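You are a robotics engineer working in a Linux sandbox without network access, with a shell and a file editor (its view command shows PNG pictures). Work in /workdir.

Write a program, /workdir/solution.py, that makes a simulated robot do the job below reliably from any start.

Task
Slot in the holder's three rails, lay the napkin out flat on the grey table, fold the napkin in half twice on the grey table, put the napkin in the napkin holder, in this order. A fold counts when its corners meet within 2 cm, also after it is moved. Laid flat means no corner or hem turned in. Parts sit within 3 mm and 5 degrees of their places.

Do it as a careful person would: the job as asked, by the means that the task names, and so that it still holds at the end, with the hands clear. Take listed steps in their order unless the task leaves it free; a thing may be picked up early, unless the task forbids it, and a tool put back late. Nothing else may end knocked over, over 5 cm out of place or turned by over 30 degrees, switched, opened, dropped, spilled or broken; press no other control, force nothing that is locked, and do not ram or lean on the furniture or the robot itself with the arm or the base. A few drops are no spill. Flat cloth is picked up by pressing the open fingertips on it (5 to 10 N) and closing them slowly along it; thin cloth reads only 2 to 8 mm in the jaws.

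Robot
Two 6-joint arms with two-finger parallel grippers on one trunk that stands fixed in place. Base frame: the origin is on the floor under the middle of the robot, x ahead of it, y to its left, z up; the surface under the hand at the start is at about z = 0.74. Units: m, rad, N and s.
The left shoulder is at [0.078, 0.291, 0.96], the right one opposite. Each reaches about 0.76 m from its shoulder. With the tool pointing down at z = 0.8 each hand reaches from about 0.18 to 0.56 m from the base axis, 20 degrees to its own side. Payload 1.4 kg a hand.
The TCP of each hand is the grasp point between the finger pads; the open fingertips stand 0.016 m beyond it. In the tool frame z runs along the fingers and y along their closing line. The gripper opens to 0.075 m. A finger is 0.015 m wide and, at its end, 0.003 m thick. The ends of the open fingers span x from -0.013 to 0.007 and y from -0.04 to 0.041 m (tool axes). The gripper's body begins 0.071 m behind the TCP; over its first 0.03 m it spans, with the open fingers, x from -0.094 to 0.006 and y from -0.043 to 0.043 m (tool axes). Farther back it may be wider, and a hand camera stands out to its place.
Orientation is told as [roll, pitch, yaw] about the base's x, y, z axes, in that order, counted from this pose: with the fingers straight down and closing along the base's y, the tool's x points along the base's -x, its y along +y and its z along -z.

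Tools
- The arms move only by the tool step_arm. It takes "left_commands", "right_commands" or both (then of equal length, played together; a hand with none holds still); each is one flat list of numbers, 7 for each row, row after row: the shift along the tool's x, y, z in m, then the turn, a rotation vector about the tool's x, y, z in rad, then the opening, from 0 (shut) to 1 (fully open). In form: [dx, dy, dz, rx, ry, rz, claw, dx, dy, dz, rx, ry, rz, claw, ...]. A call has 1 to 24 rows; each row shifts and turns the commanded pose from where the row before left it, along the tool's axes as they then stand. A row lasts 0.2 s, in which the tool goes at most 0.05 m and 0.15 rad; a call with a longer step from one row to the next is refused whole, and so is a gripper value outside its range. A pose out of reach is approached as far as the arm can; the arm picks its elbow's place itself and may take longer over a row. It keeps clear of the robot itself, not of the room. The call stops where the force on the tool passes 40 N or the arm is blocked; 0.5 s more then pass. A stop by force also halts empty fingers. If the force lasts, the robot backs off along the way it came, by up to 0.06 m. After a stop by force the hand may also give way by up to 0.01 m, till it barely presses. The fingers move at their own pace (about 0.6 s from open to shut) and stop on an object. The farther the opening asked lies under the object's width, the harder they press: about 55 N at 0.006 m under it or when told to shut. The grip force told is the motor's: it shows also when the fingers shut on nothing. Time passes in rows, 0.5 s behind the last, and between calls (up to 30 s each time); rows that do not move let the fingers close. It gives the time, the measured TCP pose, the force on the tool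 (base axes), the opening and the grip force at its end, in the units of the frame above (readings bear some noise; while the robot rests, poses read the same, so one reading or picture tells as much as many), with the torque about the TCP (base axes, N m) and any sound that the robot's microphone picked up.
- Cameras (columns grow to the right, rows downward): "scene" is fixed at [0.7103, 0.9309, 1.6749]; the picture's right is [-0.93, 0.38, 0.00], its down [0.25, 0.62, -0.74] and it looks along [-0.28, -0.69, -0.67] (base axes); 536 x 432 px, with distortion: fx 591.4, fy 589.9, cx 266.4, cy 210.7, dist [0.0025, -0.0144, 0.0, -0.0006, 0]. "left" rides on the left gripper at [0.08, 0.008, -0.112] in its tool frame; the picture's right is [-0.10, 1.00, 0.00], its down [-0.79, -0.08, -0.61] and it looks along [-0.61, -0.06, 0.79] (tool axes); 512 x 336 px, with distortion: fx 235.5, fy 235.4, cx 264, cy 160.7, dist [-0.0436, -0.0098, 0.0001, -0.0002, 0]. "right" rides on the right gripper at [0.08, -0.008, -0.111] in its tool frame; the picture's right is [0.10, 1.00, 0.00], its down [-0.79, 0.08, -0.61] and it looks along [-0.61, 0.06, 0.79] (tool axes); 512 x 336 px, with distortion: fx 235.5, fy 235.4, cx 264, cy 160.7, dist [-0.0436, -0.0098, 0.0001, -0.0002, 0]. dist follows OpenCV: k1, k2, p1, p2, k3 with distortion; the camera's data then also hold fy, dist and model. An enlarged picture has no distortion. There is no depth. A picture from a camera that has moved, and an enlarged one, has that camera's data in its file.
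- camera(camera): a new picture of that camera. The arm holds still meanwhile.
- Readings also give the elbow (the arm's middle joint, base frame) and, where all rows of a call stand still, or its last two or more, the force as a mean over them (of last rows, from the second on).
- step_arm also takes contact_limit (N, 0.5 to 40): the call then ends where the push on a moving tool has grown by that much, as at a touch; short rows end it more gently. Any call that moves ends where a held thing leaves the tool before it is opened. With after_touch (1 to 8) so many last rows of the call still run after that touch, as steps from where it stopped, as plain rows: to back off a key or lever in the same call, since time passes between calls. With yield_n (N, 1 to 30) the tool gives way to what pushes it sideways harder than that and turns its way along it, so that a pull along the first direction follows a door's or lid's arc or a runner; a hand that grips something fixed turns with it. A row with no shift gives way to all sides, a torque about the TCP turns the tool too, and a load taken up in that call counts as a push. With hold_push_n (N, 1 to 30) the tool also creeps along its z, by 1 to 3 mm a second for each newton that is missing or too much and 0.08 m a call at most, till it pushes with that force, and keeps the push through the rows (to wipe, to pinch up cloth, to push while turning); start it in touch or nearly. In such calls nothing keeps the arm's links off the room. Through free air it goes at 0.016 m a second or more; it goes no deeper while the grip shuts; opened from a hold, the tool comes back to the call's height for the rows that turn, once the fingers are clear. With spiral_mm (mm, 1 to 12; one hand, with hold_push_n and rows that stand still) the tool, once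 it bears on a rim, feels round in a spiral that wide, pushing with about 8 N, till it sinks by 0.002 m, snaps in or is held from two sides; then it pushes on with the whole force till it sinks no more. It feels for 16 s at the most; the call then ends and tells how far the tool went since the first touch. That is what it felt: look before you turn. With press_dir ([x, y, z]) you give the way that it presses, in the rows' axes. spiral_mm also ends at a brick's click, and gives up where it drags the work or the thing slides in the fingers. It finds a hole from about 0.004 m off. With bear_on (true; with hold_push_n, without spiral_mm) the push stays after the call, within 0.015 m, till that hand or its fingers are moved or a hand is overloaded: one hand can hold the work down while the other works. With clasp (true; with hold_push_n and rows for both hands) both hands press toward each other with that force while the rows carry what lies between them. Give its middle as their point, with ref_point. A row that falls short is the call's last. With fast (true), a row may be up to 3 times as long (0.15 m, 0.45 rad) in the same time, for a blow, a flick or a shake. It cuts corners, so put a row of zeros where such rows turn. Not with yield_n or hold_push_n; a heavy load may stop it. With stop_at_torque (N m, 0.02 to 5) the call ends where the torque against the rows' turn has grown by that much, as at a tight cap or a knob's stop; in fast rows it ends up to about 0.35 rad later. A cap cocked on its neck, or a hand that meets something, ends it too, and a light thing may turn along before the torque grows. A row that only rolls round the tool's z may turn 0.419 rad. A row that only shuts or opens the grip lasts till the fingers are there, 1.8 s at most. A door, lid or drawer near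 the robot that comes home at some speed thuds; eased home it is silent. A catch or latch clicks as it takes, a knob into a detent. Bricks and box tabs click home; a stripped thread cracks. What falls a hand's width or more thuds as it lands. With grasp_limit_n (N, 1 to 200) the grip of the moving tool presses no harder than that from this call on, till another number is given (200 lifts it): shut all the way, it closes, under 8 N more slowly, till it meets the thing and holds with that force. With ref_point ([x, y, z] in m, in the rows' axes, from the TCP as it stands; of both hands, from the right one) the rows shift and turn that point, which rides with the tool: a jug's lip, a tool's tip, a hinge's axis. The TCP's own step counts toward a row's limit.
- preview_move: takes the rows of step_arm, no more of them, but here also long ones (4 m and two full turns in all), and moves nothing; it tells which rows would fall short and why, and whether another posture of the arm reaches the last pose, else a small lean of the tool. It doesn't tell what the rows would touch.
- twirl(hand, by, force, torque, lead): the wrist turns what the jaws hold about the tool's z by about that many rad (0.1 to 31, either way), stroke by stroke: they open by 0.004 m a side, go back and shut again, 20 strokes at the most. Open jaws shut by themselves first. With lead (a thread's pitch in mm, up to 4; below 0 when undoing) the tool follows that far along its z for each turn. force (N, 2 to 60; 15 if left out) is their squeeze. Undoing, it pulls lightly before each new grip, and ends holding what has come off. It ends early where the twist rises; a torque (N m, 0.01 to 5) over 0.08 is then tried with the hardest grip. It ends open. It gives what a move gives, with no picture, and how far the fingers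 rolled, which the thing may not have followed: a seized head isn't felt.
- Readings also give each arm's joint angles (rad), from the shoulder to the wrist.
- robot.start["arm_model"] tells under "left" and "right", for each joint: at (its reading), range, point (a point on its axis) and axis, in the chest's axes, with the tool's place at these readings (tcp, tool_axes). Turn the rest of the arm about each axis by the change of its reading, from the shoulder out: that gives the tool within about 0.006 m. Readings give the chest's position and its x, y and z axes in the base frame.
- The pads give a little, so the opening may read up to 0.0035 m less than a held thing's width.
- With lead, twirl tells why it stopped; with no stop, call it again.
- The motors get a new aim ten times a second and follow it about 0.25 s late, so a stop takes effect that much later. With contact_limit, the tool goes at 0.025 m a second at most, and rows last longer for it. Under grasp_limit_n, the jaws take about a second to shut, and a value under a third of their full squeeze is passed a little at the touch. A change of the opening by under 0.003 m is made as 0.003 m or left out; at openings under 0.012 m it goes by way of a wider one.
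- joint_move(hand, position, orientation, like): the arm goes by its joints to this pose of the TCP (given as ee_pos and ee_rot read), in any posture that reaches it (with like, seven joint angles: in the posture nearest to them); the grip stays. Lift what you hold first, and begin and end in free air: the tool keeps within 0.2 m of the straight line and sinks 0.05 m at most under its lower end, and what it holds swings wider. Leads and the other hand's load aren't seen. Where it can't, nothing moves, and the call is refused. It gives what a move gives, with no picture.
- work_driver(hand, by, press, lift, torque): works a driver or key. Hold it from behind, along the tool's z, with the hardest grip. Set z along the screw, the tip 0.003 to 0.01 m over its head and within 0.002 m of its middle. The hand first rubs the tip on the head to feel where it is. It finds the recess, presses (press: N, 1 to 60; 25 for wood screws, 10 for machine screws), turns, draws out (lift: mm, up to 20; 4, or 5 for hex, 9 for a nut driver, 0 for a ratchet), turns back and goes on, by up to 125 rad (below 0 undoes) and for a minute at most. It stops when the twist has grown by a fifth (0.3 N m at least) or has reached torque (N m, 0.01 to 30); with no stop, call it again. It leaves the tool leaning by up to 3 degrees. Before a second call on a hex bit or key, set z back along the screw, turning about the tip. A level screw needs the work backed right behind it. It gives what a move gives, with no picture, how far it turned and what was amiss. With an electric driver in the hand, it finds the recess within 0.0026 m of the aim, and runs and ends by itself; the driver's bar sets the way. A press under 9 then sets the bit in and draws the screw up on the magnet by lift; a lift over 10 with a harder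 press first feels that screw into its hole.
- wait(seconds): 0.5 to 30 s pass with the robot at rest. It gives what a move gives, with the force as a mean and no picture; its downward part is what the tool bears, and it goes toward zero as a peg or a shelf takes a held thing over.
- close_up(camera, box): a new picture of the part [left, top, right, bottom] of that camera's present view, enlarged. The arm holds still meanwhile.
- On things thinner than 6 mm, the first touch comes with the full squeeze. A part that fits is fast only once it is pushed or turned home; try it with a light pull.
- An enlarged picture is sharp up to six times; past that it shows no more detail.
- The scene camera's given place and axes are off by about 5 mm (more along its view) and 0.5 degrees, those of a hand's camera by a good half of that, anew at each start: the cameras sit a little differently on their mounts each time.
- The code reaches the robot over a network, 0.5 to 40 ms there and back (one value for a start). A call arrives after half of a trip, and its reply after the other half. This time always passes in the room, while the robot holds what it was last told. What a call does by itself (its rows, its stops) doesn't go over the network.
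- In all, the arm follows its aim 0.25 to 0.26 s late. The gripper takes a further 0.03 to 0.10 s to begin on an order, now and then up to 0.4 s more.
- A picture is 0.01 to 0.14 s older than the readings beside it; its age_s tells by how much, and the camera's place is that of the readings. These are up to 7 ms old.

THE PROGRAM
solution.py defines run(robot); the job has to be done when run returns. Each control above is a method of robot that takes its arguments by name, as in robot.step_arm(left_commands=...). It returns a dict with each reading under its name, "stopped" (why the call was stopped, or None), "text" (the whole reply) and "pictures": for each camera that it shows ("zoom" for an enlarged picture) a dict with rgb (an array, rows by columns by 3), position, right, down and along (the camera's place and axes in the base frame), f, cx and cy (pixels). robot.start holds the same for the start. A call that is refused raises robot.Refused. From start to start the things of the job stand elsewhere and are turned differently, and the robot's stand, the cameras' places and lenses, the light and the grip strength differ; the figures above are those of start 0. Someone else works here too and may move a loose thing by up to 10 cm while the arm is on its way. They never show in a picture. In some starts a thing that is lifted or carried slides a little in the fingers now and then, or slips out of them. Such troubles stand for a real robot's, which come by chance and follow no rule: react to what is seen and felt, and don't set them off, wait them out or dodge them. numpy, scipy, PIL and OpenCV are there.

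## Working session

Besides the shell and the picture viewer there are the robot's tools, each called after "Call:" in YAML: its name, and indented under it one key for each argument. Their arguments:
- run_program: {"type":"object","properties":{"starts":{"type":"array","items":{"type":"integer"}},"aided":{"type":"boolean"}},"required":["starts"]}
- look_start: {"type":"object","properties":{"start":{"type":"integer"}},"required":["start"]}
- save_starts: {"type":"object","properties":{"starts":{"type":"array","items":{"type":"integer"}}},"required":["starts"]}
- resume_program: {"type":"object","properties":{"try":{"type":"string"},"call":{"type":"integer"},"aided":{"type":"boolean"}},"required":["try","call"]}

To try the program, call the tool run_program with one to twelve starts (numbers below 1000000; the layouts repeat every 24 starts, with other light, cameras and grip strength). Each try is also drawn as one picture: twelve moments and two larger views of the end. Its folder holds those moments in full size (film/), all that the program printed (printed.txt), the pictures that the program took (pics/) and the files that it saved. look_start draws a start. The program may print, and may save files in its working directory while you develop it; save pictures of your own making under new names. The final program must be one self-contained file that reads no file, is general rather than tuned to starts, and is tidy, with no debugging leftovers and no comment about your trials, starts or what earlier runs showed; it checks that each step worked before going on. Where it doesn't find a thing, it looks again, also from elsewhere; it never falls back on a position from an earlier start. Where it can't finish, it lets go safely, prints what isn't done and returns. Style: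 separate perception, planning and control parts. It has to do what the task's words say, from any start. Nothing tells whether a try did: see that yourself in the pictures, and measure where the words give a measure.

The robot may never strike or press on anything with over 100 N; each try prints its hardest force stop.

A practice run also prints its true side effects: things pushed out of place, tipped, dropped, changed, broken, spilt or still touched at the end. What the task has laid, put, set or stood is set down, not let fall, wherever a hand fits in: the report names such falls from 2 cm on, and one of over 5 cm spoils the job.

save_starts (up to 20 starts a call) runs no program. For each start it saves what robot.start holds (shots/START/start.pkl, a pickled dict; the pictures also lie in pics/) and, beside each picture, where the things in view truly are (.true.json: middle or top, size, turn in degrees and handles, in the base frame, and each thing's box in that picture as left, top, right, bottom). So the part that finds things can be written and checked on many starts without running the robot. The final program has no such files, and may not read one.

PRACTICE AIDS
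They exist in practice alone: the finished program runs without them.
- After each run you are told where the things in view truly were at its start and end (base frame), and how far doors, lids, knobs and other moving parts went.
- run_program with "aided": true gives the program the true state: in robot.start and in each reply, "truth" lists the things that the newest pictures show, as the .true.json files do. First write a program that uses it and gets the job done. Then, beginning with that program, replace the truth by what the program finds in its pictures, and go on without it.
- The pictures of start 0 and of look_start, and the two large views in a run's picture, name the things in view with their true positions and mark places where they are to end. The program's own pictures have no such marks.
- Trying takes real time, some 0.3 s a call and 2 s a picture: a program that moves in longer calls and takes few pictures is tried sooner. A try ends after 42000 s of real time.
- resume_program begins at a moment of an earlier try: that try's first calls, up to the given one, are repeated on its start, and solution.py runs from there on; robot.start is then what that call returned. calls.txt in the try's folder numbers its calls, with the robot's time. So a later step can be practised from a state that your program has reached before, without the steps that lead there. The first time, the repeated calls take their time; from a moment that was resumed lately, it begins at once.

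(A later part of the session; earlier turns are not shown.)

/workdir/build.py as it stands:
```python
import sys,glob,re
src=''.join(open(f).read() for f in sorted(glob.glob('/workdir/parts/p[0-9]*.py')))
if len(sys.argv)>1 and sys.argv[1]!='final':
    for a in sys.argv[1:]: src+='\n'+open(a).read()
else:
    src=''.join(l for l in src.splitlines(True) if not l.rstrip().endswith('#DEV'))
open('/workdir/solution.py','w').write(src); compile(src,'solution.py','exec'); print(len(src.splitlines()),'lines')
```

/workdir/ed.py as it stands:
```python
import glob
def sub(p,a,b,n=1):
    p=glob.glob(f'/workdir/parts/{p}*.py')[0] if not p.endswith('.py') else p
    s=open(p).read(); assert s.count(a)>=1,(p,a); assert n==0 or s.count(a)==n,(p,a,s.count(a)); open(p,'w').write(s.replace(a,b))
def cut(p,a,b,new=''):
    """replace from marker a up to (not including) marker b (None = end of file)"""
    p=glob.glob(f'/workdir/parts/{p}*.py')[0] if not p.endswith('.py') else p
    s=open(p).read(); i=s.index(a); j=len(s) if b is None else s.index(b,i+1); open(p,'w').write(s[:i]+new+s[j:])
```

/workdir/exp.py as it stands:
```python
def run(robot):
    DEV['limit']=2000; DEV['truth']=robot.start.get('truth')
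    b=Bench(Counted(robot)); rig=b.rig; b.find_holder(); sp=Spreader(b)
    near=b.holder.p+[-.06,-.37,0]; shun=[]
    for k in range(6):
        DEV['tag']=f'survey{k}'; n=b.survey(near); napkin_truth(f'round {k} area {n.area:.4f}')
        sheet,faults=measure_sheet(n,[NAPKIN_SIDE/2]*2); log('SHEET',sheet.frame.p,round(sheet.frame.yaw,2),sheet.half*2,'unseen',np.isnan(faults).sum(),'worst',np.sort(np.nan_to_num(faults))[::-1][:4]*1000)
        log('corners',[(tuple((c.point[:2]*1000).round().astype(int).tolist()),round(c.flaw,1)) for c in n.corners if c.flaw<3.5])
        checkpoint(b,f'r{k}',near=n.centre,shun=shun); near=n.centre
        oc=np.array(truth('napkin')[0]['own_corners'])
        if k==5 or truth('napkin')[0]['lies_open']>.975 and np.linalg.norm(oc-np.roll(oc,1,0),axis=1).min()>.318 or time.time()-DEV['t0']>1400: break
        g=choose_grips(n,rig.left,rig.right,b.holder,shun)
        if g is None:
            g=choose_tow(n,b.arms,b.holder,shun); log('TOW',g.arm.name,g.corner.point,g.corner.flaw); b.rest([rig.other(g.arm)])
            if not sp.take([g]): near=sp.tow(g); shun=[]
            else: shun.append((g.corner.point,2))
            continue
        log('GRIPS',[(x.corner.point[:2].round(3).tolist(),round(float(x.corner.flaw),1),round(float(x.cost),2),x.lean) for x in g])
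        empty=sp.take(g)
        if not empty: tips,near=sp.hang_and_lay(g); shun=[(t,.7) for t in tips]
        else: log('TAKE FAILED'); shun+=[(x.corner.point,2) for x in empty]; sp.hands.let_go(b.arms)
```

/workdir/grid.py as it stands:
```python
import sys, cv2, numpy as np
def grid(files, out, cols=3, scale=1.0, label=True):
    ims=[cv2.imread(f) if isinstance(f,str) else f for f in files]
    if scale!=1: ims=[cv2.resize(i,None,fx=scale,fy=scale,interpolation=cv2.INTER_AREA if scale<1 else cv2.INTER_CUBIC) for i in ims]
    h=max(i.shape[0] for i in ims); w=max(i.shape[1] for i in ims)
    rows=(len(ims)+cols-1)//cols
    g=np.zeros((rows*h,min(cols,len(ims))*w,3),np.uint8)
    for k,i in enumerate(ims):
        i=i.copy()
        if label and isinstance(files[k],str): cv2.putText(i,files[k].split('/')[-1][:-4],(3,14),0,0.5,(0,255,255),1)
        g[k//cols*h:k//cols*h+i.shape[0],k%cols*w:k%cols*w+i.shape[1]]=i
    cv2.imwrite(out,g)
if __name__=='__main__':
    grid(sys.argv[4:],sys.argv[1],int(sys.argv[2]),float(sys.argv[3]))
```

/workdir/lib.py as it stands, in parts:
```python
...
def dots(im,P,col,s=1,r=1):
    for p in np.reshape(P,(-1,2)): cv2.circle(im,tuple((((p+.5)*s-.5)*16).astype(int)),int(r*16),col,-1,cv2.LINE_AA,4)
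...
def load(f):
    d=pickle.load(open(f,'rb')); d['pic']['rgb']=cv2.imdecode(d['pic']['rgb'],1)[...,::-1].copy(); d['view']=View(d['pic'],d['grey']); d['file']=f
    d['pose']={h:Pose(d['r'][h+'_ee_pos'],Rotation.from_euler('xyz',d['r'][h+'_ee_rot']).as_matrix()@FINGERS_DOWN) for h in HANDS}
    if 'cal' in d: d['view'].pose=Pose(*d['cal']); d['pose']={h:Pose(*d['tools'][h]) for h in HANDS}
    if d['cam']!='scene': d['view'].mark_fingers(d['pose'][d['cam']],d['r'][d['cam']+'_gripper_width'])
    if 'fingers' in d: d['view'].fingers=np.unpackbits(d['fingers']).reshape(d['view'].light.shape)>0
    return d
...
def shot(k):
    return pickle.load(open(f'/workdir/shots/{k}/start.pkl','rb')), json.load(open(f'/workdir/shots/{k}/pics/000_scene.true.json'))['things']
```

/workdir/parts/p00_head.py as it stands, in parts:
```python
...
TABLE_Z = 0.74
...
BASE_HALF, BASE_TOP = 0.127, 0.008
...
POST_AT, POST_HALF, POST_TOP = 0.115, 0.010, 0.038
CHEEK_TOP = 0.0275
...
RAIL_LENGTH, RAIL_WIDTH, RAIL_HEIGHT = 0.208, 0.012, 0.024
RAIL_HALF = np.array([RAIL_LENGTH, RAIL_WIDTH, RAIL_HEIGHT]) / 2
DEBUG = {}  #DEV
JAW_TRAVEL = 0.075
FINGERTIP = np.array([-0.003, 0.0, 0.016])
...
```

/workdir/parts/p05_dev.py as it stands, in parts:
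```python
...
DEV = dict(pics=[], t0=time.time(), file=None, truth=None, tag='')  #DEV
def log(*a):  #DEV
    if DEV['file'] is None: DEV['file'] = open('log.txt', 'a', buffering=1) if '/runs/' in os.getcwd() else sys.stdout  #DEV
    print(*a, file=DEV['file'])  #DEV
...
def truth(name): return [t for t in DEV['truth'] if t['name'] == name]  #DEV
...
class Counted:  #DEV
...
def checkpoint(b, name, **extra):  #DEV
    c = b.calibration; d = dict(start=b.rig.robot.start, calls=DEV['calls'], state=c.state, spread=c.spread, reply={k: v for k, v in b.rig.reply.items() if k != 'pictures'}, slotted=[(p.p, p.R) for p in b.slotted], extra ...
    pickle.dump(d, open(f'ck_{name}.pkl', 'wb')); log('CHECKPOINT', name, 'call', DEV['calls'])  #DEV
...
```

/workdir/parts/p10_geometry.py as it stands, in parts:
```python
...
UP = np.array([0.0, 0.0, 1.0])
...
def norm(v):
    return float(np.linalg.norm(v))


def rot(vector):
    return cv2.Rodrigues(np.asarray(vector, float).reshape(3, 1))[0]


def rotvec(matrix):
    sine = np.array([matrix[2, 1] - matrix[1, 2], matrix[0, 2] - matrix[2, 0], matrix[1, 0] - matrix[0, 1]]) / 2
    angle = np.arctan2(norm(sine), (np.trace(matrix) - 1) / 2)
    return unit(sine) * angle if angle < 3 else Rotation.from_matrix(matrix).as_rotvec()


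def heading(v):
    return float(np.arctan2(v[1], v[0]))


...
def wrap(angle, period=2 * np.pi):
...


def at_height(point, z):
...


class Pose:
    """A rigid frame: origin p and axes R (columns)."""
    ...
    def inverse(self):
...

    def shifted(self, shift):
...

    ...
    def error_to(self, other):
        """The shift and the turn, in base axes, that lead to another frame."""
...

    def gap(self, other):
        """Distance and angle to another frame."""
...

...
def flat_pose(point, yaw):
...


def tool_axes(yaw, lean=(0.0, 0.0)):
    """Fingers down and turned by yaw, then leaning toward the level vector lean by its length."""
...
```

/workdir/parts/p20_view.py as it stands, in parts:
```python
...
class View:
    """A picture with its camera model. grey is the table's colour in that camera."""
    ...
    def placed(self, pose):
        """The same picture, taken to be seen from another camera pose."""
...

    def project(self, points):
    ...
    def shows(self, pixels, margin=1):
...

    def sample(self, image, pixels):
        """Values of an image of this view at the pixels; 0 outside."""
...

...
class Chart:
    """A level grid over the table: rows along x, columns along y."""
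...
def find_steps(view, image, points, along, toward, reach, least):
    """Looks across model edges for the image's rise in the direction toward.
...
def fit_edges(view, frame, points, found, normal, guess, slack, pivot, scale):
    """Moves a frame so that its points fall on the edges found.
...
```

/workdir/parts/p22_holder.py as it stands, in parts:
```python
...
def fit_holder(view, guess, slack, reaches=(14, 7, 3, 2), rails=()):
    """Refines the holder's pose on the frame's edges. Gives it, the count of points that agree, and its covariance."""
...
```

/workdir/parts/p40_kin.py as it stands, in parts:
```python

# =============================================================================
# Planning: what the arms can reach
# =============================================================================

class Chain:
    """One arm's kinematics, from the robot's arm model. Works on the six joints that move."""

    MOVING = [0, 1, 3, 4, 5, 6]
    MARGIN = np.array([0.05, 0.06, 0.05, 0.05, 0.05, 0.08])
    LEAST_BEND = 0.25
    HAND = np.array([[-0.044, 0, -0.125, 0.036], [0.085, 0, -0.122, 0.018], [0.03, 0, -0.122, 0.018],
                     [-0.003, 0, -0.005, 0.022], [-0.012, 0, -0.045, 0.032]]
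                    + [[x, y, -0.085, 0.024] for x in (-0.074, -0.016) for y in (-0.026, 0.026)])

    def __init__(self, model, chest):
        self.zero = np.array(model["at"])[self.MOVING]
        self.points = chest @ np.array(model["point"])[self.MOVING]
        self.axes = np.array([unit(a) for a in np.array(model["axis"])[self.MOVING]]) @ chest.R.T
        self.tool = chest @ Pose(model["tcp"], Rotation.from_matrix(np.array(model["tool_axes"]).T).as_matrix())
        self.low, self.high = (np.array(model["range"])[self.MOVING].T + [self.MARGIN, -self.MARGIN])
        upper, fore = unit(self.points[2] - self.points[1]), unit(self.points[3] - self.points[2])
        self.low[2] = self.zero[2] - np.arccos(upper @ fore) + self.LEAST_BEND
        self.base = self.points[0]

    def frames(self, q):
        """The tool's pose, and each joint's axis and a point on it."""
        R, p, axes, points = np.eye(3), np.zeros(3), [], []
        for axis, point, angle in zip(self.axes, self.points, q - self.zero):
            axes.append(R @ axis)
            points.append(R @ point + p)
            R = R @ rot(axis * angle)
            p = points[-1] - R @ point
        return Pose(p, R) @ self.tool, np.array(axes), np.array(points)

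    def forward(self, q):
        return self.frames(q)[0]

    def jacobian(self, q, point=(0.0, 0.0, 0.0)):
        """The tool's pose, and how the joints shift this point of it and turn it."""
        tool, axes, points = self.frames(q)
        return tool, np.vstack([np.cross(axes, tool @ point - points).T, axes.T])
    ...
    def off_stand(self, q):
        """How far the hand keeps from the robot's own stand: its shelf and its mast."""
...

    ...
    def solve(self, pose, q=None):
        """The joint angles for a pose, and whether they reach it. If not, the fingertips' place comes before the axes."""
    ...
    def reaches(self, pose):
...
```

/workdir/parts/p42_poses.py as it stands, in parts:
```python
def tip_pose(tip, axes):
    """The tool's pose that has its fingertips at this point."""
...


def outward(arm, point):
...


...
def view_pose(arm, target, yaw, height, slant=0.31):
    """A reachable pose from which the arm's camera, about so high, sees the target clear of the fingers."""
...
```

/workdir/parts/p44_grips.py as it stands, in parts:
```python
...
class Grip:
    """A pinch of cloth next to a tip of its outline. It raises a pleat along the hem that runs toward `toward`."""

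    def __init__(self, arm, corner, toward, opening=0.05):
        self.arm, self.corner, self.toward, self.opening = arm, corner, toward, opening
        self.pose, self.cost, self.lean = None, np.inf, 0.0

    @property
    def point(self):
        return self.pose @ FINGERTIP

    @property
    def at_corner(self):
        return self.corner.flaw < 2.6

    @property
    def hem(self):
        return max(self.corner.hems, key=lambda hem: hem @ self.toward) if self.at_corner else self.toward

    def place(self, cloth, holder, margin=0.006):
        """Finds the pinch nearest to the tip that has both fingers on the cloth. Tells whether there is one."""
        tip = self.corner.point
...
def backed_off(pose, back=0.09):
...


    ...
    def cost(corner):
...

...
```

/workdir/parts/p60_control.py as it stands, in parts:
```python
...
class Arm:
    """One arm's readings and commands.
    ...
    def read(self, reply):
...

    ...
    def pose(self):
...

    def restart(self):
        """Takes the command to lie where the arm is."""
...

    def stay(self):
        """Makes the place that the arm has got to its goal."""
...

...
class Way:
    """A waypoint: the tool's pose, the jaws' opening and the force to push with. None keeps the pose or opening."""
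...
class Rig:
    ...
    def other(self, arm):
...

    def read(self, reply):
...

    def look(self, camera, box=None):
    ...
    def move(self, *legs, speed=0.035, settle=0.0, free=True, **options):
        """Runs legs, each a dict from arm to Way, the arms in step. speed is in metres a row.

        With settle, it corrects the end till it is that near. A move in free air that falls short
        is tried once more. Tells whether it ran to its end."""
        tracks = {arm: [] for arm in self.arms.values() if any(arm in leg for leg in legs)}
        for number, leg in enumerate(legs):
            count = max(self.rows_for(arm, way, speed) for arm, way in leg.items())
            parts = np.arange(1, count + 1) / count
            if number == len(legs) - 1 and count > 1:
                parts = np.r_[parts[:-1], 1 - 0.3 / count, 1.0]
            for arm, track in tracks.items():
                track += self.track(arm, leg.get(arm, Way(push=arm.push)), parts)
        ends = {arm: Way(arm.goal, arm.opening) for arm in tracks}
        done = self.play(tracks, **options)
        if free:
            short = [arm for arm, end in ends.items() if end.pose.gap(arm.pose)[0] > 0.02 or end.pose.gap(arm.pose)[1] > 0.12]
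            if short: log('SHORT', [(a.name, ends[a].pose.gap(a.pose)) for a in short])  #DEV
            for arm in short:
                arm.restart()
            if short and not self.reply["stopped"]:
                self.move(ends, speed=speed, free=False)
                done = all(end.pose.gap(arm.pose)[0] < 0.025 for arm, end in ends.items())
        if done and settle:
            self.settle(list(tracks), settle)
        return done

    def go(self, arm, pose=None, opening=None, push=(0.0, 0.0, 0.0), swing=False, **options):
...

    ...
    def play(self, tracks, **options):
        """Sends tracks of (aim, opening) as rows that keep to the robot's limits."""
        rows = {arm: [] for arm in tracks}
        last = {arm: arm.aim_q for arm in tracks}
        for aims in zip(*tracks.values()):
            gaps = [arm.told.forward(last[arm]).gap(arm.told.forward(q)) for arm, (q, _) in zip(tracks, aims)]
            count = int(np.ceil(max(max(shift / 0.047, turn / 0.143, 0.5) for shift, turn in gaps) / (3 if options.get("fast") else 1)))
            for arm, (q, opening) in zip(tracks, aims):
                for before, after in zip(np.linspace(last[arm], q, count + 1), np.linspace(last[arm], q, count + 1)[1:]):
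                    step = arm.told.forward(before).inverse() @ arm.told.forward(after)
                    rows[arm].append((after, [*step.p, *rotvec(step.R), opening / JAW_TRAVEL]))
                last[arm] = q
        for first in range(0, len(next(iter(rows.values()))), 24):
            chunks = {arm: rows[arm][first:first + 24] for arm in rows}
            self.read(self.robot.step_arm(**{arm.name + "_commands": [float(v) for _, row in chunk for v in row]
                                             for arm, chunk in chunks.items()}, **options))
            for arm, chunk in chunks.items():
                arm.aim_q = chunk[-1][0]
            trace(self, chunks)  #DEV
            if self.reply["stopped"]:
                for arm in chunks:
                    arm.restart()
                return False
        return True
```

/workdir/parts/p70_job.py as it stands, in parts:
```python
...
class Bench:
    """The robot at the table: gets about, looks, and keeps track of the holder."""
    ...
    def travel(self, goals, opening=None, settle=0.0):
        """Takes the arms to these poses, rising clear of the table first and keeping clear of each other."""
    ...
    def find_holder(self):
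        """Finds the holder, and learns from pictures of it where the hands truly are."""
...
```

```bash
cd /workdir && python3 - <<'E'
from lib import *
s,T=shot(0); a=Arm('left',s); c=a.chain
for Hx,Hy in ((.54,.155),(.54,.205),(.54,.305),(.49,.105),(.49,.205),(.49,.305),(.44,.155)):
    out=[]
    for yaw,dy in ((-np.pi/2,.049),(np.pi/2,-.049),(-np.pi/2,0)):
      for z in (.02,.04):
        for lean in np.arange(0,.7,.02):
            p=tip_pose([Hx+.115,Hy+dy,TABLE_Z+z],tool_axes(yaw,(lean,0)))
            q,ok=c.solve(p)
            if ok: out.append(round(np.degrees(lean))); break
    print(Hx,Hy,out)
for x,y in ((.191,.121),(.203,.166),(.207,.322),(.209,.189),(.218,.221),(.229,.191),(.233,.21),(.306,.007),(.336,.361)):
    out=[]
    for yaw,dy in ((-np.pi/2,.049),(np.pi/2,-.049)):
        for lean in (0,-.15,-.3):
            p=tip_pose([x,y+dy,TABLE_Z+.012],tool_axes(yaw,(lean,0))); q,ok=c.solve(p)
            out.append((int(ok),round(c.off_stand(q)*1000)))
    print(x,y,out)
E
```

```text
0.54 0.155 [19, 19, 21, 21, 23, 23]
0.54 0.205 [17, 17, 17, 18, 19, 19]
0.54 0.305 [15, 16, 15, 16, 15, 16]
0.49 0.105 [11, 13, 13, 14, 16, 17]
0.49 0.205 [6, 6, 6, 7, 8, 8]
0.49 0.305 [3, 5, 3, 5, 5, 5]
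0.44 0.155 [0, 0, 0, 0, 0, 1]
0.191 0.121 [(1, -18), (1, -3), (1, 13), (0, 5), (0, 17), (0, 22)]
0.203 0.166 [(1, -7), (1, 9), (1, 24), (0, 7), (0, 20), (0, 32)]
0.207 0.322 [(1, -3), (1, 13), (1, 28), (1, -3), (1, 13), (1, 28)]
0.209 0.189 [(1, -1), (1, 15), (1, 30), (0, 8), (0, 21), (0, 34)]
0.218 0.221 [(1, 8), (1, 24), (1, 39), (0, 11), (0, 25), (1, 39)]
0.229 0.191 [(1, 19), (1, 35), (1, 50), (0, 25), (0, 39), (0, 52)]
0.233 0.21 [(1, 23), (1, 39), (1, 54), (0, 26), (0, 40), (1, 54)]
0.306 0.007 [(1, 96), (1, 111), (1, 127), (0, 117), (0, 131), (0, 134)]
0.336 0.361 [(1, 126), (1, 141), (1, 157), (1, 126), (1, 141), (1, 157)]
```

```bash
cd /workdir && python3 - <<'E'
from ed import *
sub('p20','''    @property
    def copper(self):''','''    @property
    def brass(self):
        """High on a rail's top, whether that shows gold or glares white."""
        return self.gold + self.light

    @property
    def copper(self):''')
open('parts/p26_rails.py','w').write('''

# =============================================================================
# Perception: the rails
# =============================================================================

def spot_rails(view, middle, z=TABLE_Z + RAIL_HEIGHT):
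    """Rough poses of the rails whose tops lie at about this height, within 0.35 m of a point."""
    chart = Chart(middle - 0.35, middle + 0.35, 0.002)
    points = chart.points(z)
    pixels = view.project(points)
    ahead = (points - view.pose.p) @ view.pose.R[:, 2] > 0.6 * np.linalg.norm(points - view.pose.p, axis=-1)
    known = ahead & view.shows(pixels, 2) & (view.sample(view.fingers, pixels) == 0)
    layers = np.dstack([view.sample(view.brass, pixels), view.sample(view.gold, pixels), known]).astype(np.float32)
    length, peaks = round(RAIL_LENGTH / chart.cell), []
    for degrees in range(0, 180, 2):
        turn = cv2.getRotationMatrix2D(tuple((np.array(chart.shape[::-1]) - 1) / 2), degrees, 1.0)
        brass, gold, seen = np.moveaxis(cv2.blur(cv2.warpAffine(layers, turn, chart.shape[::-1]), (3, 5)), -1, 0)
        ridge = np.clip((brass - np.maximum(np.roll(brass, 5, axis=1), np.roll(brass, -5, axis=1))) / 0.25, 0, 1)
        ridge = np.where(seen > 0.99, ridge, 0.4).astype(np.float32)
        beyond = cv2.blur(ridge, (1, 7))
        score = cv2.blur(ridge, (1, length)) - 0.1 * sum(np.roll(beyond, side * (length // 2 + 6), axis=0) for side in (-1, 1))
        score *= cv2.blur(gold * seen, (1, length)) > 0.1
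        back = cv2.invertAffineTransform(turn)
        for row, column in np.argwhere((score > 0.55) & (score == cv2.dilate(score, np.ones((31, 7), np.uint8)))):
            centre = chart.point((back @ [column, row, 1.0])[::-1], z - RAIL_HEIGHT / 2)
            peaks.append((score[row, column], flat_pose(centre, heading(back[::-1, 1]))))
    rails = []
    for score, rail in sorted(peaks, key=lambda peak: -peak[0]):
        if not any((np.abs(other.inverse() @ rail.p)[:2] < [0.15, 0.011]).all() for other in rails):
            rails.append(rail)
            rail.score = score  #DEV
    return rails


def fit_rail(view, guess, slack, reaches=(8, 4, 2, 2)):
    """Refines a rail's pose on the edges of its top and on its ends. slack is in the rail's axes.

    Gives the pose, the part of its visible edges that agrees, and how many of its ends were found."""
    local, rail = view.placed(guess.inverse() @ view.pose), Pose()
    x, y = np.eye(3)[:2]
    blocked = view.fingers.astype(np.float32)
    lines = [(view.brass, np.linspace(RAIL_HALF * [-0.97, side, 1], RAIL_HALF * [0.97, side, 1], 70), x, -side * y, 1)
             for side in (-1, 1)]
    for end in (-1, 1):
        facing = end * local.pose.p[0] > RAIL_HALF[0] + 0.008
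        points = np.linspace(RAIL_HALF * [end, -0.6, -1 if facing else 1], RAIL_HALF * [end, 0.6, -1 if facing else 1], 8)
        lines.append((view.gold if facing else view.brass, points, y, -end * x, 4))
    model = np.vstack([line[1] for line in lines])
    for reach in reaches:
        steps = [find_steps(local, image, rail @ points, np.tile(rail.R @ along, (len(points), 1)), rail.R @ toward,
                            reach * (far if reach == reaches[0] else 1), 0.08) for image, points, along, toward, far in lines]
        found, normal, good = (np.concatenate(part) for part in zip(*steps))
        pixels = local.project(rail @ model)
        shown = local.shows(pixels, 4) & (view.sample(blocked, pixels) == 0)
        good &= shown
        if good.sum() < 12:
            return guess, 0.0, 0
        if reach == reaches[0] and good[140:].sum() > 3:
            shifts = ((found - pixels) * normal).sum(axis=1) / ((local.project(rail @ model + 1e-3 * x) - pixels) * normal).sum(axis=1)
            rail = rail.shifted(1e-3 * np.median(shifts[140:][good[140:]]) * x)
        rail, errors, _ = fit_edges(local, rail, model[good], found[good], normal[good], Pose(), slack,
                                    model[shown].mean(axis=0), max(0.25 * reach, 0.7))
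    agree = np.zeros(len(model), bool)
    agree[good] = np.abs(errors) < 1.2
    DEBUG['rail'] = (found[good], errors)  #DEV
    return guess @ rail, agree[:140].sum() / max(shown[:140].sum(), 1), int(agree[140:148].sum() > 3) + int(agree[148:].sum() > 3)
''')
open('t6.py','w').write('''from lib import *
os.system('rm -f view/a.png'); ims=[]
for f in sorted(glob.glob('runs/'+sys.argv[1]+'/rec/*.pkl')):
    d=pickle.load(open(f,'rb'))
    if not d['tag'].startswith(sys.argv[2]) or d['cam']!='left': continue
    d=load(f); v=d['view']; t=time.time(); R=spot_rails(v,np.array([.35,.2,0])); im=big(v,1); T=[x for x in d['truth'] or [] if 'rail' in x['name']]; out=[]
    for r in R:
        p,ag,ends=fit_rail(v,r,np.r_[.02,.01,.003,.01,.01,.05]); fo,er=DEBUG['rail']; dots(im,fo[abs(er)<1.2],(0,255,0),1,.6); dots(im,fo[abs(er)>=1.2],(0,0,255),1,.6)
        if T:
            x=min(T,key=lambda x:norm((np.array(x['centre'])-p.p)*[3,1,1])); out.append(f"s{r.score:.2f} a{ag:.2f} e{ends} {((p.p-x['centre'])*1000).round().astype(int)} {wrap(np.degrees(p.yaw)-x['yaw'],180):.1f}")
    print(f[5:],f'{time.time()-t:.1f}s',' | '.join(out)); ims.append(im[:220])
grid(ims,'view/a.png',3)
''')
E
python3 t6.py '011_*' rails
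```

```text
011_start24/rec/016.pkl 0.7s s0.90 a1.00 e1 [-2  1  3] 0.8 | s0.87 a1.00 e1 [-2  1  2] 0.4 | s0.83 a0.95 e1 [-2 -1  1] 1.1 | s0.55 a1.00 e0 [  3 108   1] 0.1
011_start24/rec/017.pkl 0.7s s1.00 a0.96 e2 [-2  1  0] 0.3 | s1.00 a1.00 e2 [-2  0  1] 0.8 | s0.99 a0.99 e2 [-2  2 -1] 0.3
011_start29/rec/016.pkl 0.7s s1.00 a1.00 e2 [ 4 -1 -1] 0.4 | s0.87 a1.00 e1 [4 1 1] -0.1 | s0.71 a0.99 e0 [ 2 45  1] 0.1 | s0.56 a0.98 e0 [ 2 98  0] -0.4 | s0.56 a0.99 e0 [  4 -58   1] -0.1
011_start29/rec/017.pkl 0.7s s1.00 a1.00 e2 [ 2 -1  0] 0.3 | s1.00 a1.00 e2 [ 2 -2  1] 0.0 | s0.78 a0.77 e0 [ 2 -2  1] 0.2
011_start30/rec/016.pkl 0.7s s0.81 a1.00 e1 [ 2 -3  0] 0.6 | s0.66 a1.00 e1 [ 4 -5  1] 1.1 | s0.66 a1.00 e1 [ 1 -3  0] 0.1 | s0.60 a1.00 e1 [ 2 -4  2] 0.3
011_start30/rec/017.pkl 0.7s s1.00 a1.00 e2 [-3 -2  3] 0.6 | s1.00 a1.00 e2 [-2 -1  2] 0.6 | s0.88 a0.98 e2 [ 0 -1 -1] 0.5
011_start31/rec/016.pkl 0.7s s1.00 a1.00 e2 [ 9 -3  2] 1.5 | s0.96 a1.00 e2 [ 9 -1  3] 1.4 | s0.81 a1.00 e2 [10 -1  2] 1.0 | s0.56 a0.96 e0 [ 12 133  -1] 0.6
011_start31/rec/017.pkl 0.7s s0.99 a1.00 e2 [8 1 0] 1.5 | s0.94 a1.00 e2 [7 2 1] 1.5 | s0.94 a0.99 e1 [7 4 1] 1.0
011_start33/rec/016.pkl 0.7s s0.99 a0.66 e2 [ 2  2 -1] 1.2 | s0.88 a0.98 e1 [0 6 2] 1.0 | s0.85 a1.00 e1 [0 6 1] 0.4
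011_start33/rec/017.pkl 0.7s s1.00 a1.00 e2 [ 2  2 -1] 0.6 | s1.00 a0.99 e2 [3 1 1] 0.8 | s0.81 a1.00 e2 [ 3  1 -2] -0.0
011_start34/rec/016.pkl 0.5s 
011_start34/rec/017.pkl 0.7s s1.00 a0.88 e2 [-9  2  1] 1.5 | s0.99 a1.00 e2 [-10   3   2] 1.5 | s0.91 a0.98 e2 [-8  4  0] 1.8
011_start35/rec/017.pkl 0.7s s0.86 a1.00 e1 [5 4 1] -0.7 | s0.74 a0.97 e0 [  5 -70   0] -0.5 | s0.73 a1.00 e1 [4 4 1] -0.1 | s0.58 a0.81 e0 [   7 -117    1] 0.5 | s0.56 a1.00 e0 [ 1 65  0] -0.6
011_start35/rec/018.pkl 0.7s s1.00 a1.00 e2 [ 4  2 -1] 0.0 | s1.00 a1.00 e2 [4 1 1] -0.6 | s0.90 a1.00 e1 [ 2 -1  1] -0.2
011_start38/rec/017.pkl 0.7s s0.90 a0.78 e1 [1 0 1] 1.3 | s0.83 a0.73 e1 [ 1 -2  1] 2.5 | s0.77 a1.00 e1 [1 2 1] 1.8
011_start38/rec/018.pkl 0.7s s1.00 a1.00 e2 [-2  1  4] 2.1 | s1.00 a1.00 e2 [-1  3  4] 1.8 | s0.88 a1.00 e2 [-2  4  3] 2.1
011_start39/rec/016.pkl 0.7s s0.93 a1.00 e1 [ 2 -2  2] 1.7 | s0.74 a1.00 e1 [ 0 -2  0] 1.9 | s0.61 a1.00 e1 [-1  2  1] 2.1 | s0.57 a1.00 e0 [ -7 105   1] 1.3
011_start39/rec/017.pkl 0.7s s1.00 a1.00 e2 [-1 -1  1] 1.8 | s1.00 a1.00 e2 [0 0 0] 1.4 | s0.85 a0.99 e2 [-2  3  0] 2.4
011_start41/rec/016.pkl 0.7s s0.99 a0.89 e1 [4 2 1] 0.7 | s0.89 a1.00 e1 [2 7 1] 0.7 | s0.71 a1.00 e1 [0 8 2] 0.7 | s0.56 a1.00 e0 [  2 101   0] -0.4
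011_start41/rec/017.pkl 0.7s s1.00 a0.84 e2 [ 1  2 -1] 0.7 | s1.00 a1.00 e2 [0 3 1] 0.4 | s0.91 a1.00 e2 [ 0  4 -2] 0.2
011_start44/rec/016.pkl 0.7s s0.88 a0.98 e1 [0 2 2] -0.3 | s0.87 a1.00 e1 [1 3 2] 0.1 | s0.73 a0.98 e0 [-2 19  2] -0.0 | s0.55 a0.94 e0 [-8 86  1] -1.4
011_start44/rec/017.pkl 0.7s s1.00 a0.98 e2 [0 0 0] -0.7 | s1.00 a1.00 e2 [1 1 1] -0.1 | s0.96 a0.99 e2 [ 0  0 -1] -0.3all_parts:561: RuntimeWarning: divide by zero encountered in divide
```

```bash
cd /workdir && python3 - <<'E'
from ed import *
sub('p26','[0.15, 0.011]','[0.2, 0.011]')
sub('p26','''            shifts = ((found - pixels) * normal).sum(axis=1) / ((local.project(rail @ model + 1e-3 * x) - pixels) * normal).sum(axis=1)
            rail = rail.shifted(1e-3 * np.median(shifts[140:][good[140:]]) * x)
''','''            ends = 140 + np.flatnonzero(good[140:])
            rate = ((local.project(rail @ model[ends] + 1e-3 * x) - pixels[ends]) * normal[ends]).sum(axis=1)
            rail = rail.shifted(1e-3 * np.median(((found - pixels) * normal)[ends].sum(axis=1) / rate) * x)
''')
open('parts/p46_slots.py','w').write('''

# =============================================================================
# Planning: taking rails and slotting them in
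# =============================================================================

SEATED_Z = BASE_TOP + RAIL_HEIGHT / 2
RAIL_GRIP = tip_pose([0.059, 0.0, 0.0], np.diag([1.0, -1.0, -1.0]))


class Slot:
    """A rail's place in the holder. The hand holds the rail near its +x end and tips its top toward side * y."""

    def __init__(self, name, point, yaw, side):
        self.name, self.place, self.side = name, flat_pose([*point, SEATED_Z], yaw), side

    def rail_at(self, roll, pitch, along, across, height):
        """A tilted rail, in the holder's axes. Its lowest corner lies so far from the slot's end, middle and mouth."""
        axes = rot([0.0, pitch, 0.0]) @ rot([-self.side * roll, 0.0, 0.0])
        corner = np.array([RAIL_HALF[0] + along, self.side * across, CHEEK_TOP - SEATED_Z + height])
        return self.place @ Pose(corner - axes @ (RAIL_HALF * [1, self.side, -1]), axes)

    def least_roll(self, arm, holder, hold, height):
        """How far the rail must be tipped for the arm to reach the slot at this height."""
        for roll in np.arange(0.0, 0.6, 0.02):
            pose = holder @ self.rail_at(roll, 0.0, 0.0, 0.0, height) @ hold
            if arm.chain.reaches(pose.shifted(0.004 * outward(arm, pose.p))):
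                break
        return roll


SLOTS = (Slot("far", (POST_AT, 0.0), np.pi / 2, 1), Slot("left", (0.0, POST_AT), np.pi, -1),
         Slot("right", (0.0, -POST_AT), np.pi, 1))


def end_for_end(rail):
    return rail.turned(np.pi * rail.R[:, 2])


def rail_grasp(arm, rail, holder):
    """The rail's pose with +x toward the end to hold, the tool's pose there, and the cost. None if out of reach."""
    options = []
    for turned in (rail, end_for_end(rail)):
        for roll in (0.0, 0.1, -0.1, 0.2, -0.2, 0.3, -0.3, 0.38, -0.38):
            pose = turned @ RAIL_GRIP.turned([roll, 0.0, 0.0], RAIL_GRIP @ FINGERTIP)
            solved = [arm.chain.solve(backed_off(pose, back)) for back in (0.0, 0.04)]
            if all(reached and arm.chain.off_stand(q) > 0.014 for q, reached in solved):
                options.append((turned, pose, 4 * abs(roll) + 0.3 * abs(solved[0][0][5])))
                break
    return min(options, key=lambda option: option[2], default=None)
''')
open('parts/p76_rails.py','w').write('''

# =============================================================================
# The job: the rails
# =============================================================================

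class RailFitter:
    """Takes the rails from the table with the left hand and slots them into the holder."""

    OPENING = 0.028
    ON_TABLE = np.array([0.02, 0.01, 0.003, 0.01, 0.01, 0.05])
    IN_HAND = np.array([0.02, 0.002, 0.002, 0.01, 0.03, 0.03])

    def __init__(self, bench):
        self.bench, self.rig, self.arm = bench, bench.rig, bench.rig.left

    def standing_rails(self, view):
        fits = [fit_rail(view, rail, self.ON_TABLE) for rail in spot_rails(view, self.bench.holder.p - [0.15, 0.0, 0.0])]
        return [rail for rail, agree, ends in fits if agree > 0.6 and ends > 0]

    def find_loose(self):
        bench, arm = self.bench, self.arm
        target = bench.holder.p - [0.19, 0.0, 0.0]
        bench.travel({arm: view_pose(arm, target, 0.0, 0.3, 0.1)}, JAW_TRAVEL)
        DEV['tag'] = 'rails'  #DEV
        rails = self.standing_rails(self.rig.look(arm.name))
        return [rail for rail in rails if np.abs(bench.holder.inverse() @ rail.p)[:2].max() > BASE_HALF]

    def pick(self, rail):
        """Takes the rail. Gives the tool's pose in the rail's axes, or None."""
        rig, arm = self.rig, self.arm
        rail, pose, _ = rail_grasp(arm, rail, self.bench.holder)
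        self.bench.travel({arm: backed_off(pose, 0.08)}, self.OPENING)
        for back in (0.025, 0.0):
            DEV['tag'] = 'aim'  #DEV
            seen, agree, ends = fit_rail(rig.look(arm.name), rail, self.ON_TABLE, (14, 6, 3, 2))
            log('  aim', ((seen.p - rail.p) * 1000).round(1), f'{np.degrees(wrap(seen.yaw - rail.yaw)):.1f} agree {agree:.2f} ends {ends}')  #DEV
            if agree < 0.6 or not ends:
                return None
            seen = flat_pose(at_height(seen.p, rail.p[2]), seen.yaw)
            rail, pose = seen, seen @ rail.inverse() @ pose
            rig.go(arm, backed_off(pose, back), speed=0.02, settle=0.0015)
        DEV['tag'] = 'astride'; rig.look('left')  #DEV
        rig.move({arm: Way(opening=0.0)}, {arm: Way()})
        rig.move({arm: Way(arm.goal.shifted(0.015 * UP))}, {arm: Way(arm.goal.shifted(0.062 * UP))}, speed=0.02)
        return self.hold_in(rig.look(arm.name), RAIL_GRIP)

    def hold_in(self, view, hold):
        """The tool's pose in the axes of the rail that it holds, by a picture. None if it holds none."""
        arm = self.arm
        rail, agree, ends = fit_rail(view, arm.pose @ hold.inverse(), self.IN_HAND)
        hold = rail.inverse() @ arm.pose
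        log('  hold', ((hold.p - RAIL_GRIP.p) * 1000).round(1), np.degrees(rotvec(hold.R @ RAIL_GRIP.R.T)).round(1), f'agree {agree:.2f} ends {ends} w {arm.width}')  #DEV
        return hold if arm.width > 0.007 and agree > 0.5 else None

    def insert(self, slot, hold):
        bench, rig, arm = self.bench, self.rig, self.arm
        holder = bench.holder
        roll = max(0.2, slot.least_roll(arm, holder, hold, 0.035))

        def way(*where, push=(0.0, 0.0, 0.0), opening=None):
            force = (holder @ slot.place).R @ (np.array(push) * [1, slot.side, 1])
            return {arm: Way(holder @ slot.rail_at(*where) @ hold, opening, force)}

        rig.move(way(roll, 0.09, -0.003, 0.0, 0.036), speed=0.03)
        for height in (0.017, 0.015):
            DEV['tag'] = 'over'  #DEV
            view = rig.look(arm.name)
            hold = self.hold_in(view, hold)
            if hold is None:
                return False
            rails = [arm.pose @ hold.inverse()] + [holder @ place for place in bench.slotted]
            seen, agree, _ = fit_holder(view, holder, np.r_[[0.008] * 3, [0.02] * 3], rails=rails)
            log('  over', slot.name, f'roll {roll:.2f} agree {agree}', (holder.error_to(seen) * 1000).round(1)); rail_truth(arm.pose @ hold.inverse(), seen)  #DEV
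            holder = seen
            rig.move(way(roll, 0.09, -0.003, 0.0, height), speed=0.012, settle=0.001)
        def state(tag):  #DEV
            DEV['tag'] = tag; rig.look('left'); r = (holder @ slot.place).inverse() @ arm.pose @ hold.inverse()  #DEV
            log('  STATE', tag, (r.p * 1000).round(1), np.degrees(rotvec(r.R)).round(1), rig.reply['left_wrist_force']); rail_truth(arm.pose @ hold.inverse(), holder)  #DEV
            sv = View(rig.robot.start['pictures']['scene']); c = np.clip(sv.project(holder @ slot.place.p), [75, 60], sv.size - [76, 61]); rig.look('scene', np.r_[c - [75, 60], c + [75, 60]])  #DEV
        rig.move(way(roll, 0.09, -0.003, 0.0, 0.002), way(roll, 0.09, 0.002, 0.0, 0.001, push=(1.5, 0, 0)), speed=0.006, free=False)
        state('post')  #DEV
        rig.move(way(roll, 0.0, 0.002, 0.0, -0.002, push=(1.5, 0, -2)), speed=0.004, free=False)
        state('level')  #DEV
        rig.move(way(roll, -0.01, 0.0, 0.007, -0.005, push=(0, 1.5, -3)), speed=0.003, free=False)
        state('wedged')  #DEV
        last = slot.least_roll(arm, holder, hold, -0.01)
        if last < 0.05:
            rig.move(way(last, -0.01, 0.0, 0.006, -0.008, push=(0, 0, -4)), way(last, 0.0, 0.0, 0.006, -0.0195, push=(0, 0, -5)), speed=0.005, free=False)
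            state('down')  #DEV
        arm.stay()
        rig.move({arm: Way(opening=0.02)}, {arm: Way(opening=0.024)}, speed=0.008, free=False)
        state('open')  #DEV
        rig.move({arm: Way(backed_off(arm.goal, 0.02))}, {arm: Way(backed_off(arm.goal, 0.07))}, speed=0.02)
        state('clear')  #DEV
        return True
''')
s=open('parts/p05_dev.py').read()
s+='''def rail_truth(rail, holder):  #DEV
    if not DEV['truth']: return  #DEV
    H = [t for t in truth('napkin holder') if 'centre' in t]; R = truth('rhinestone rail')  #DEV
    if not H or not R: return log('    truth: none')  #DEV
    H = flat_pose(at_height(H[0]['centre'], TABLE_Z), np.radians(H[0]['yaw'] + 90)); mine = holder.inverse() @ rail  #DEV
    t = min(R, key=lambda t: norm(H.inverse() @ t['centre'] - mine.p))  #DEV
    log('    truth: rail', ((H.inverse() @ t['centre']) * 1000).round(), 'yaw', t['yaw'], 'tilt', t['tilt'], t['foot_top_z'], 'believed', (mine.p * 1000).round(1), round(np.degrees(mine.yaw), 1), 'holder', H.p[:2], round(np.degrees(H.yaw)))  #DEV
'''
open('parts/p05_dev.py','w').write(s)

# resync
sub('p60','''        if free:
            short = [arm for arm, end in ends.items() if end.pose.gap(arm.pose)[0] > 0.02 or end.pose.gap(arm.pose)[1] > 0.12]
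            if short: log('SHORT', [(a.name, ends[a].pose.gap(a.pose)) for a in short])  #DEV
            for arm in short:
                arm.restart()
            if short and not self.reply["stopped"]:
                self.move(ends, speed=speed, free=False)
                done = all(end.pose.gap(arm.pose)[0] < 0.025 for arm, end in ends.items())
''','''        if free and not done and not self.reply["stopped"]:
            done = self.move(ends, speed=speed, free=False)
''')
sub('p60','''            if self.reply["stopped"]:
                for arm in chunks:
                    arm.restart()
                return False
        return True
''','''            if self.reply["stopped"]:
                for arm in chunks:
                    arm.restart()
                return False
            short = [arm for arm in chunks if arm.name + " hand out of reach" in self.reply["text"]]
            if short:
                for arm in chunks:
                    self.resync(arm)
                return False
        return True

    def resync(self, arm):
        """Sets the robot's command to where the arm is, after rows that fell short."""
        arm.restart()
        try:
            self.read(self.robot.joint_move(hand=arm.name, position=self.reply[arm.name + "_ee_pos"],
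                                            orientation=self.reply[arm.name + "_ee_rot"],
                                            like=self.reply[arm.name + "_joint angles"]))
            log('  RESYNC', arm.name, ((arm.aim_q - arm.motors) * 1000).round(), self.reply['time_s'], self.reply['text'][:200] if self.reply['stopped'] else '')  #DEV
        except self.robot.Refused as error:
            log('  RESYNC refused', error)  #DEV
            pass
''')
open('exp.py','w').write('''def run(robot):
    DEV['limit']=900; DEV['truth']=robot.start.get('truth')
    b=Bench(Counted(robot)); rig=b.rig; b.find_holder(); f=RailFitter(b)
    rig.resync(rig.left)
    checkpoint(b,'cal')
    for slot in SLOTS:
        for k in range(2):
            rails=f.find_loose(); log('RAILS',[(r.p[:2].round(3).tolist(),round(np.degrees(r.yaw))) for r in rails])
            if not rails: break
            hold=f.pick(max(rails,key=lambda r:r.p[0]))
            if hold is not None: break
        if not rails or hold is None: break
        if not f.insert(slot,hold): break
        b.slotted.append(slot.place)
    DEV['tag']='end'; b.travel({rig.left:view_pose(rig.left,b.holder.p,0,.33)},JAW_TRAVEL); rig.look('left')
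''')
E
python3 build.py exp.py
```

```text
1712 lines
```

Call:
run_program:
  starts: [24,34,30,45]
  aided: true

```text
start 24: the program ran to its end; ended at 131 s after 130 calls; force stops 0; side effects: none; picture: runs/022_start24/film.png
truly, at the start (base frame, m): rhinestone rail middle [0.286, 0.281, 0.752], turned -99.0 degrees; rhinestone rail middle [0.338, 0.253, 0.752], turned 87.0 degrees; rhinestone rail middle [0.372, 0.257, 0.752], turned -89.0 degrees; napkin middle [0.458, -0.135, 0.755], its own corners [[0.472, -0.083, 0.741], [0.554, -0.101, 0.756], [0.523, -0.224, 0.741], [0.333, -0.131, 0.741]], 37% lying open; grey table top [0.595, -0.02, 0.74], turned -90.0 degrees; napkin holder top [0.54, 0.255, 0.748], turned -90.0 degrees; napkin holder middle [0.54, 0.255, 0.766], turned -90.0 degrees; little drawer middle [0.344, 0.505, 0.755], turned -90.0 degrees; little drawer middle [0.499, 0.465, 0.755], turned -90.0 degrees
truly, at the end (base frame, m): rhinestone rail middle [0.375, 0.246, 0.746], turned -81.0 degrees; rhinestone rail middle [0.537, 0.367, 0.775], turned -179.0 degrees; rhinestone rail middle [0.65, 0.258, 0.779], turned -90.0 degrees; napkin middle [0.458, -0.135, 0.755], its own corners [[0.472, -0.083, 0.741], [0.554, -0.101, 0.756], [0.523, -0.224, 0.741], [0.333, -0.131, 0.741]], 37% lying open; grey table top [0.595, -0.02, 0.74], turned -90.0 degrees; napkin holder top [0.54, 0.255, 0.748], turned -90.0 degrees; napkin holder middle [0.54, 0.255, 0.766], turned -90.0 degrees; little drawer middle [0.499, 0.465, 0.755], turned -90.0 degrees; red tape gun middle [0.449, -0.526, 0.769], turned 10.0 degrees; little drawer middle [0.344, 0.505, 0.755], turned -90.0 degrees; brown carton left bottom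 flap middle [0.358, -0.715, 0.748], turned to 0.0 degrees (shut 90.0, open 0.0); brown carton front bottom flap middle [0.354, -0.74, 0.742], turned to 0.0 degrees (shut 90.0, open 0.0); brown carton left wall middle [0.445, -0.715, 0.748], turned to 2.0 degrees (shut 90.0, open 0.0); chest top middle [0.505, 0.608, 0.755], turned -90.0 degrees; brown carton middle [0.445, -0.74, 0.742], turned -90.0 degrees; brown carton left top flap middle [0.533, -0.715, 0.748], turned to 0.0 degrees (shut 90.0, open 0.0)
truly, parts that move: brown carton left bottom flap turns from 90 (shut) to 0 (open) degrees: 0 at the start, 0 to 0 on the way, 0 at the end; brown carton front bottom flap turns from 90 (shut) to 0 (open) degrees: 0 at the start, 0 to 0 on the way, 0 at the end; brown carton left wall turns from 90 (shut) to 0 (open) degrees: 2 at the start, 2 to 2 on the way, 2 at the end; brown carton left top flap turns from 90 (shut) to 0 (open) degrees: 0 at the start, 0 to 0 on the way, 0 at the end

start 34: the program ran to its end; ended at 74 s after 57 calls; force stops 0; side effects: none; picture: runs/022_start34/film.png
truly, at the start (base frame, m): rhinestone rail middle [0.191, 0.121, 0.752], turned -86.0 degrees; rhinestone rail middle [0.231, 0.157, 0.752], turned -89.0 degrees; rhinestone rail middle [0.271, 0.048, 0.752], turned -91.0 degrees; napkin middle [0.432, -0.236, 0.757], its own corners [[0.458, -0.187, 0.741], [0.526, -0.209, 0.751], [0.45, -0.307, 0.751], [0.31, -0.251, 0.741]], 33% lying open; grey table top [0.495, -0.12, 0.74], turned -90.0 degrees; napkin holder top [0.44, 0.155, 0.748], turned -90.0 degrees; napkin holder middle [0.44, 0.155, 0.766], turned -90.0 degrees; little drawer middle [0.399, 0.365, 0.755], turned -90.0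 degrees; little drawer middle [0.244, 0.405, 0.755], turned -90.0 degrees; chest top middle [0.405, 0.508, 0.755], turned -90.0 degrees
truly, at the end (base frame, m): rhinestone rail middle [0.191, 0.121, 0.752], turned -86.0 degrees; rhinestone rail middle [0.231, 0.157, 0.752], turned -89.0 degrees; rhinestone rail middle [0.267, 0.042, 0.746], turned -88.0 degrees; napkin middle [0.432, -0.236, 0.757], its own corners [[0.458, -0.187, 0.741], [0.526, -0.209, 0.751], [0.45, -0.307, 0.751], [0.31, -0.251, 0.741]], 33% lying open; grey table top [0.495, -0.12, 0.74], turned -90.0 degrees; napkin holder top [0.44, 0.155, 0.748], turned -90.0 degrees; napkin holder middle [0.44, 0.155, 0.766], turned -90.0 degrees; red tape gun middle [0.349, -0.626, 0.769], turned 10.0 degrees; little drawer middle [0.399, 0.365, 0.755], turned -90.0 degrees; little drawer middle [0.244, 0.405, 0.755], turned -90.0 degrees; chest top middle [0.405, 0.508, 0.755], turned -90.0 degrees

start 30: the program ran to its end; ended at 143 s after 153 calls; force stops 0; side effects: none; picture: runs/022_start30/film.png
truly, at the start (base frame, m): rhinestone rail middle [0.229, 0.191, 0.752], turned 97.0 degrees; rhinestone rail middle [0.286, 0.133, 0.752], turned -93.0 degrees; rhinestone rail middle [0.339, 0.021, 0.752], turned -90.0 degrees; napkin middle [0.435, -0.24, 0.757], its own corners [[0.47, -0.215, 0.741], [0.519, -0.275, 0.741], [0.443, -0.365, 0.741], [0.34, -0.149, 0.742]], 32% lying open; grey table top [0.545, -0.17, 0.74], turned -90.0 degrees; napkin holder top [0.49, 0.105, 0.748], turned -90.0 degrees; napkin holder middle [0.49, 0.105, 0.766], turned -90.0 degrees; little drawer middle [0.294, 0.355, 0.755], turned -90.0 degrees; little drawer middle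 [0.449, 0.315, 0.755], turned -90.0 degrees
truly, at the end (base frame, m): rhinestone rail middle [0.49, -0.007, 0.77], turned -179.0 degrees; rhinestone rail middle [0.486, 0.216, 0.775], turned 2.0 degrees; rhinestone rail middle [0.576, 0.106, 0.754], turned -87.0 degrees; napkin middle [0.435, -0.24, 0.757], its own corners [[0.47, -0.215, 0.741], [0.519, -0.275, 0.741], [0.443, -0.365, 0.741], [0.34, -0.149, 0.742]], 32% lying open; grey table top [0.545, -0.17, 0.74], turned -90.0 degrees; napkin holder top [0.49, 0.105, 0.748], turned -90.0 degrees; napkin holder middle [0.49, 0.105, 0.766], turned -90.0 degrees; little drawer middle [0.449, 0.315, 0.755], turned -90.0 degrees; red tape gun middle [0.399, -0.676, 0.769], turned 10.0 degrees; little drawer middle [0.294, 0.355, 0.755], turned -90.0 degrees; chest top middle [0.455, 0.458, 0.755], turned -90.0 degrees; little drawer middle [0.294, 0.48, 0.755], turned -90.0 degrees; chest leaflet middle [0.694, 0.48, 0.873], turned -90.0 degrees

start 45: the program ran to its end; ended at 144 s after 155 calls; force stops 0; side effects: none; picture: runs/022_start45/film.png
truly, at the start (base frame, m): rhinestone rail middle [0.302, 0.084, 0.752], turned 91.0 degrees; rhinestone rail middle [0.333, 0.155, 0.752], turned -90.0 degrees; rhinestone rail middle [0.378, 0.103, 0.752], turned 93.0 degrees; napkin middle [0.406, -0.195, 0.757], its own corners [[0.448, -0.163, 0.741], [0.479, -0.184, 0.766], [0.408, -0.353, 0.741], [0.323, -0.108, 0.741]], 34% lying open; grey table top [0.595, -0.12, 0.74], turned -90.0 degrees; napkin holder top [0.54, 0.155, 0.748], turned -90.0 degrees; napkin holder middle [0.54, 0.155, 0.766], turned -90.0 degrees; little drawer middle [0.344, 0.405, 0.755], turned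 -90.0 degrees; little drawer middle [0.499, 0.365, 0.755], turned -90.0 degrees; little drawer middle [0.344, 0.53, 0.755], turned -90.0 degrees
truly, at the end (base frame, m): rhinestone rail middle [0.538, 0.02, 0.761], turned 172.0 degrees; rhinestone rail middle [0.536, 0.267, 0.775], turned 2.0 degrees; rhinestone rail middle [0.655, 0.156, 0.76], turned 90.0 degrees; napkin middle [0.406, -0.195, 0.757], its own corners [[0.448, -0.163, 0.741], [0.479, -0.184, 0.766], [0.408, -0.353, 0.741], [0.323, -0.108, 0.741]], 34% lying open; grey table top [0.595, -0.12, 0.74], turned -90.0 degrees; napkin holder top [0.539, 0.155, 0.748], turned -90.0 degrees; napkin holder middle [0.539, 0.155, 0.766], turned -90.0 degrees; little drawer middle [0.499, 0.365, 0.755], turned -90.0 degrees; little drawer middle [0.344, 0.405, 0.755], turned -90.0 degrees; red tape gun middle [0.449, -0.626, 0.769], turned 10.0 degrees; chest top middle [0.505, 0.508, 0.755], turned -90.0 degrees
```

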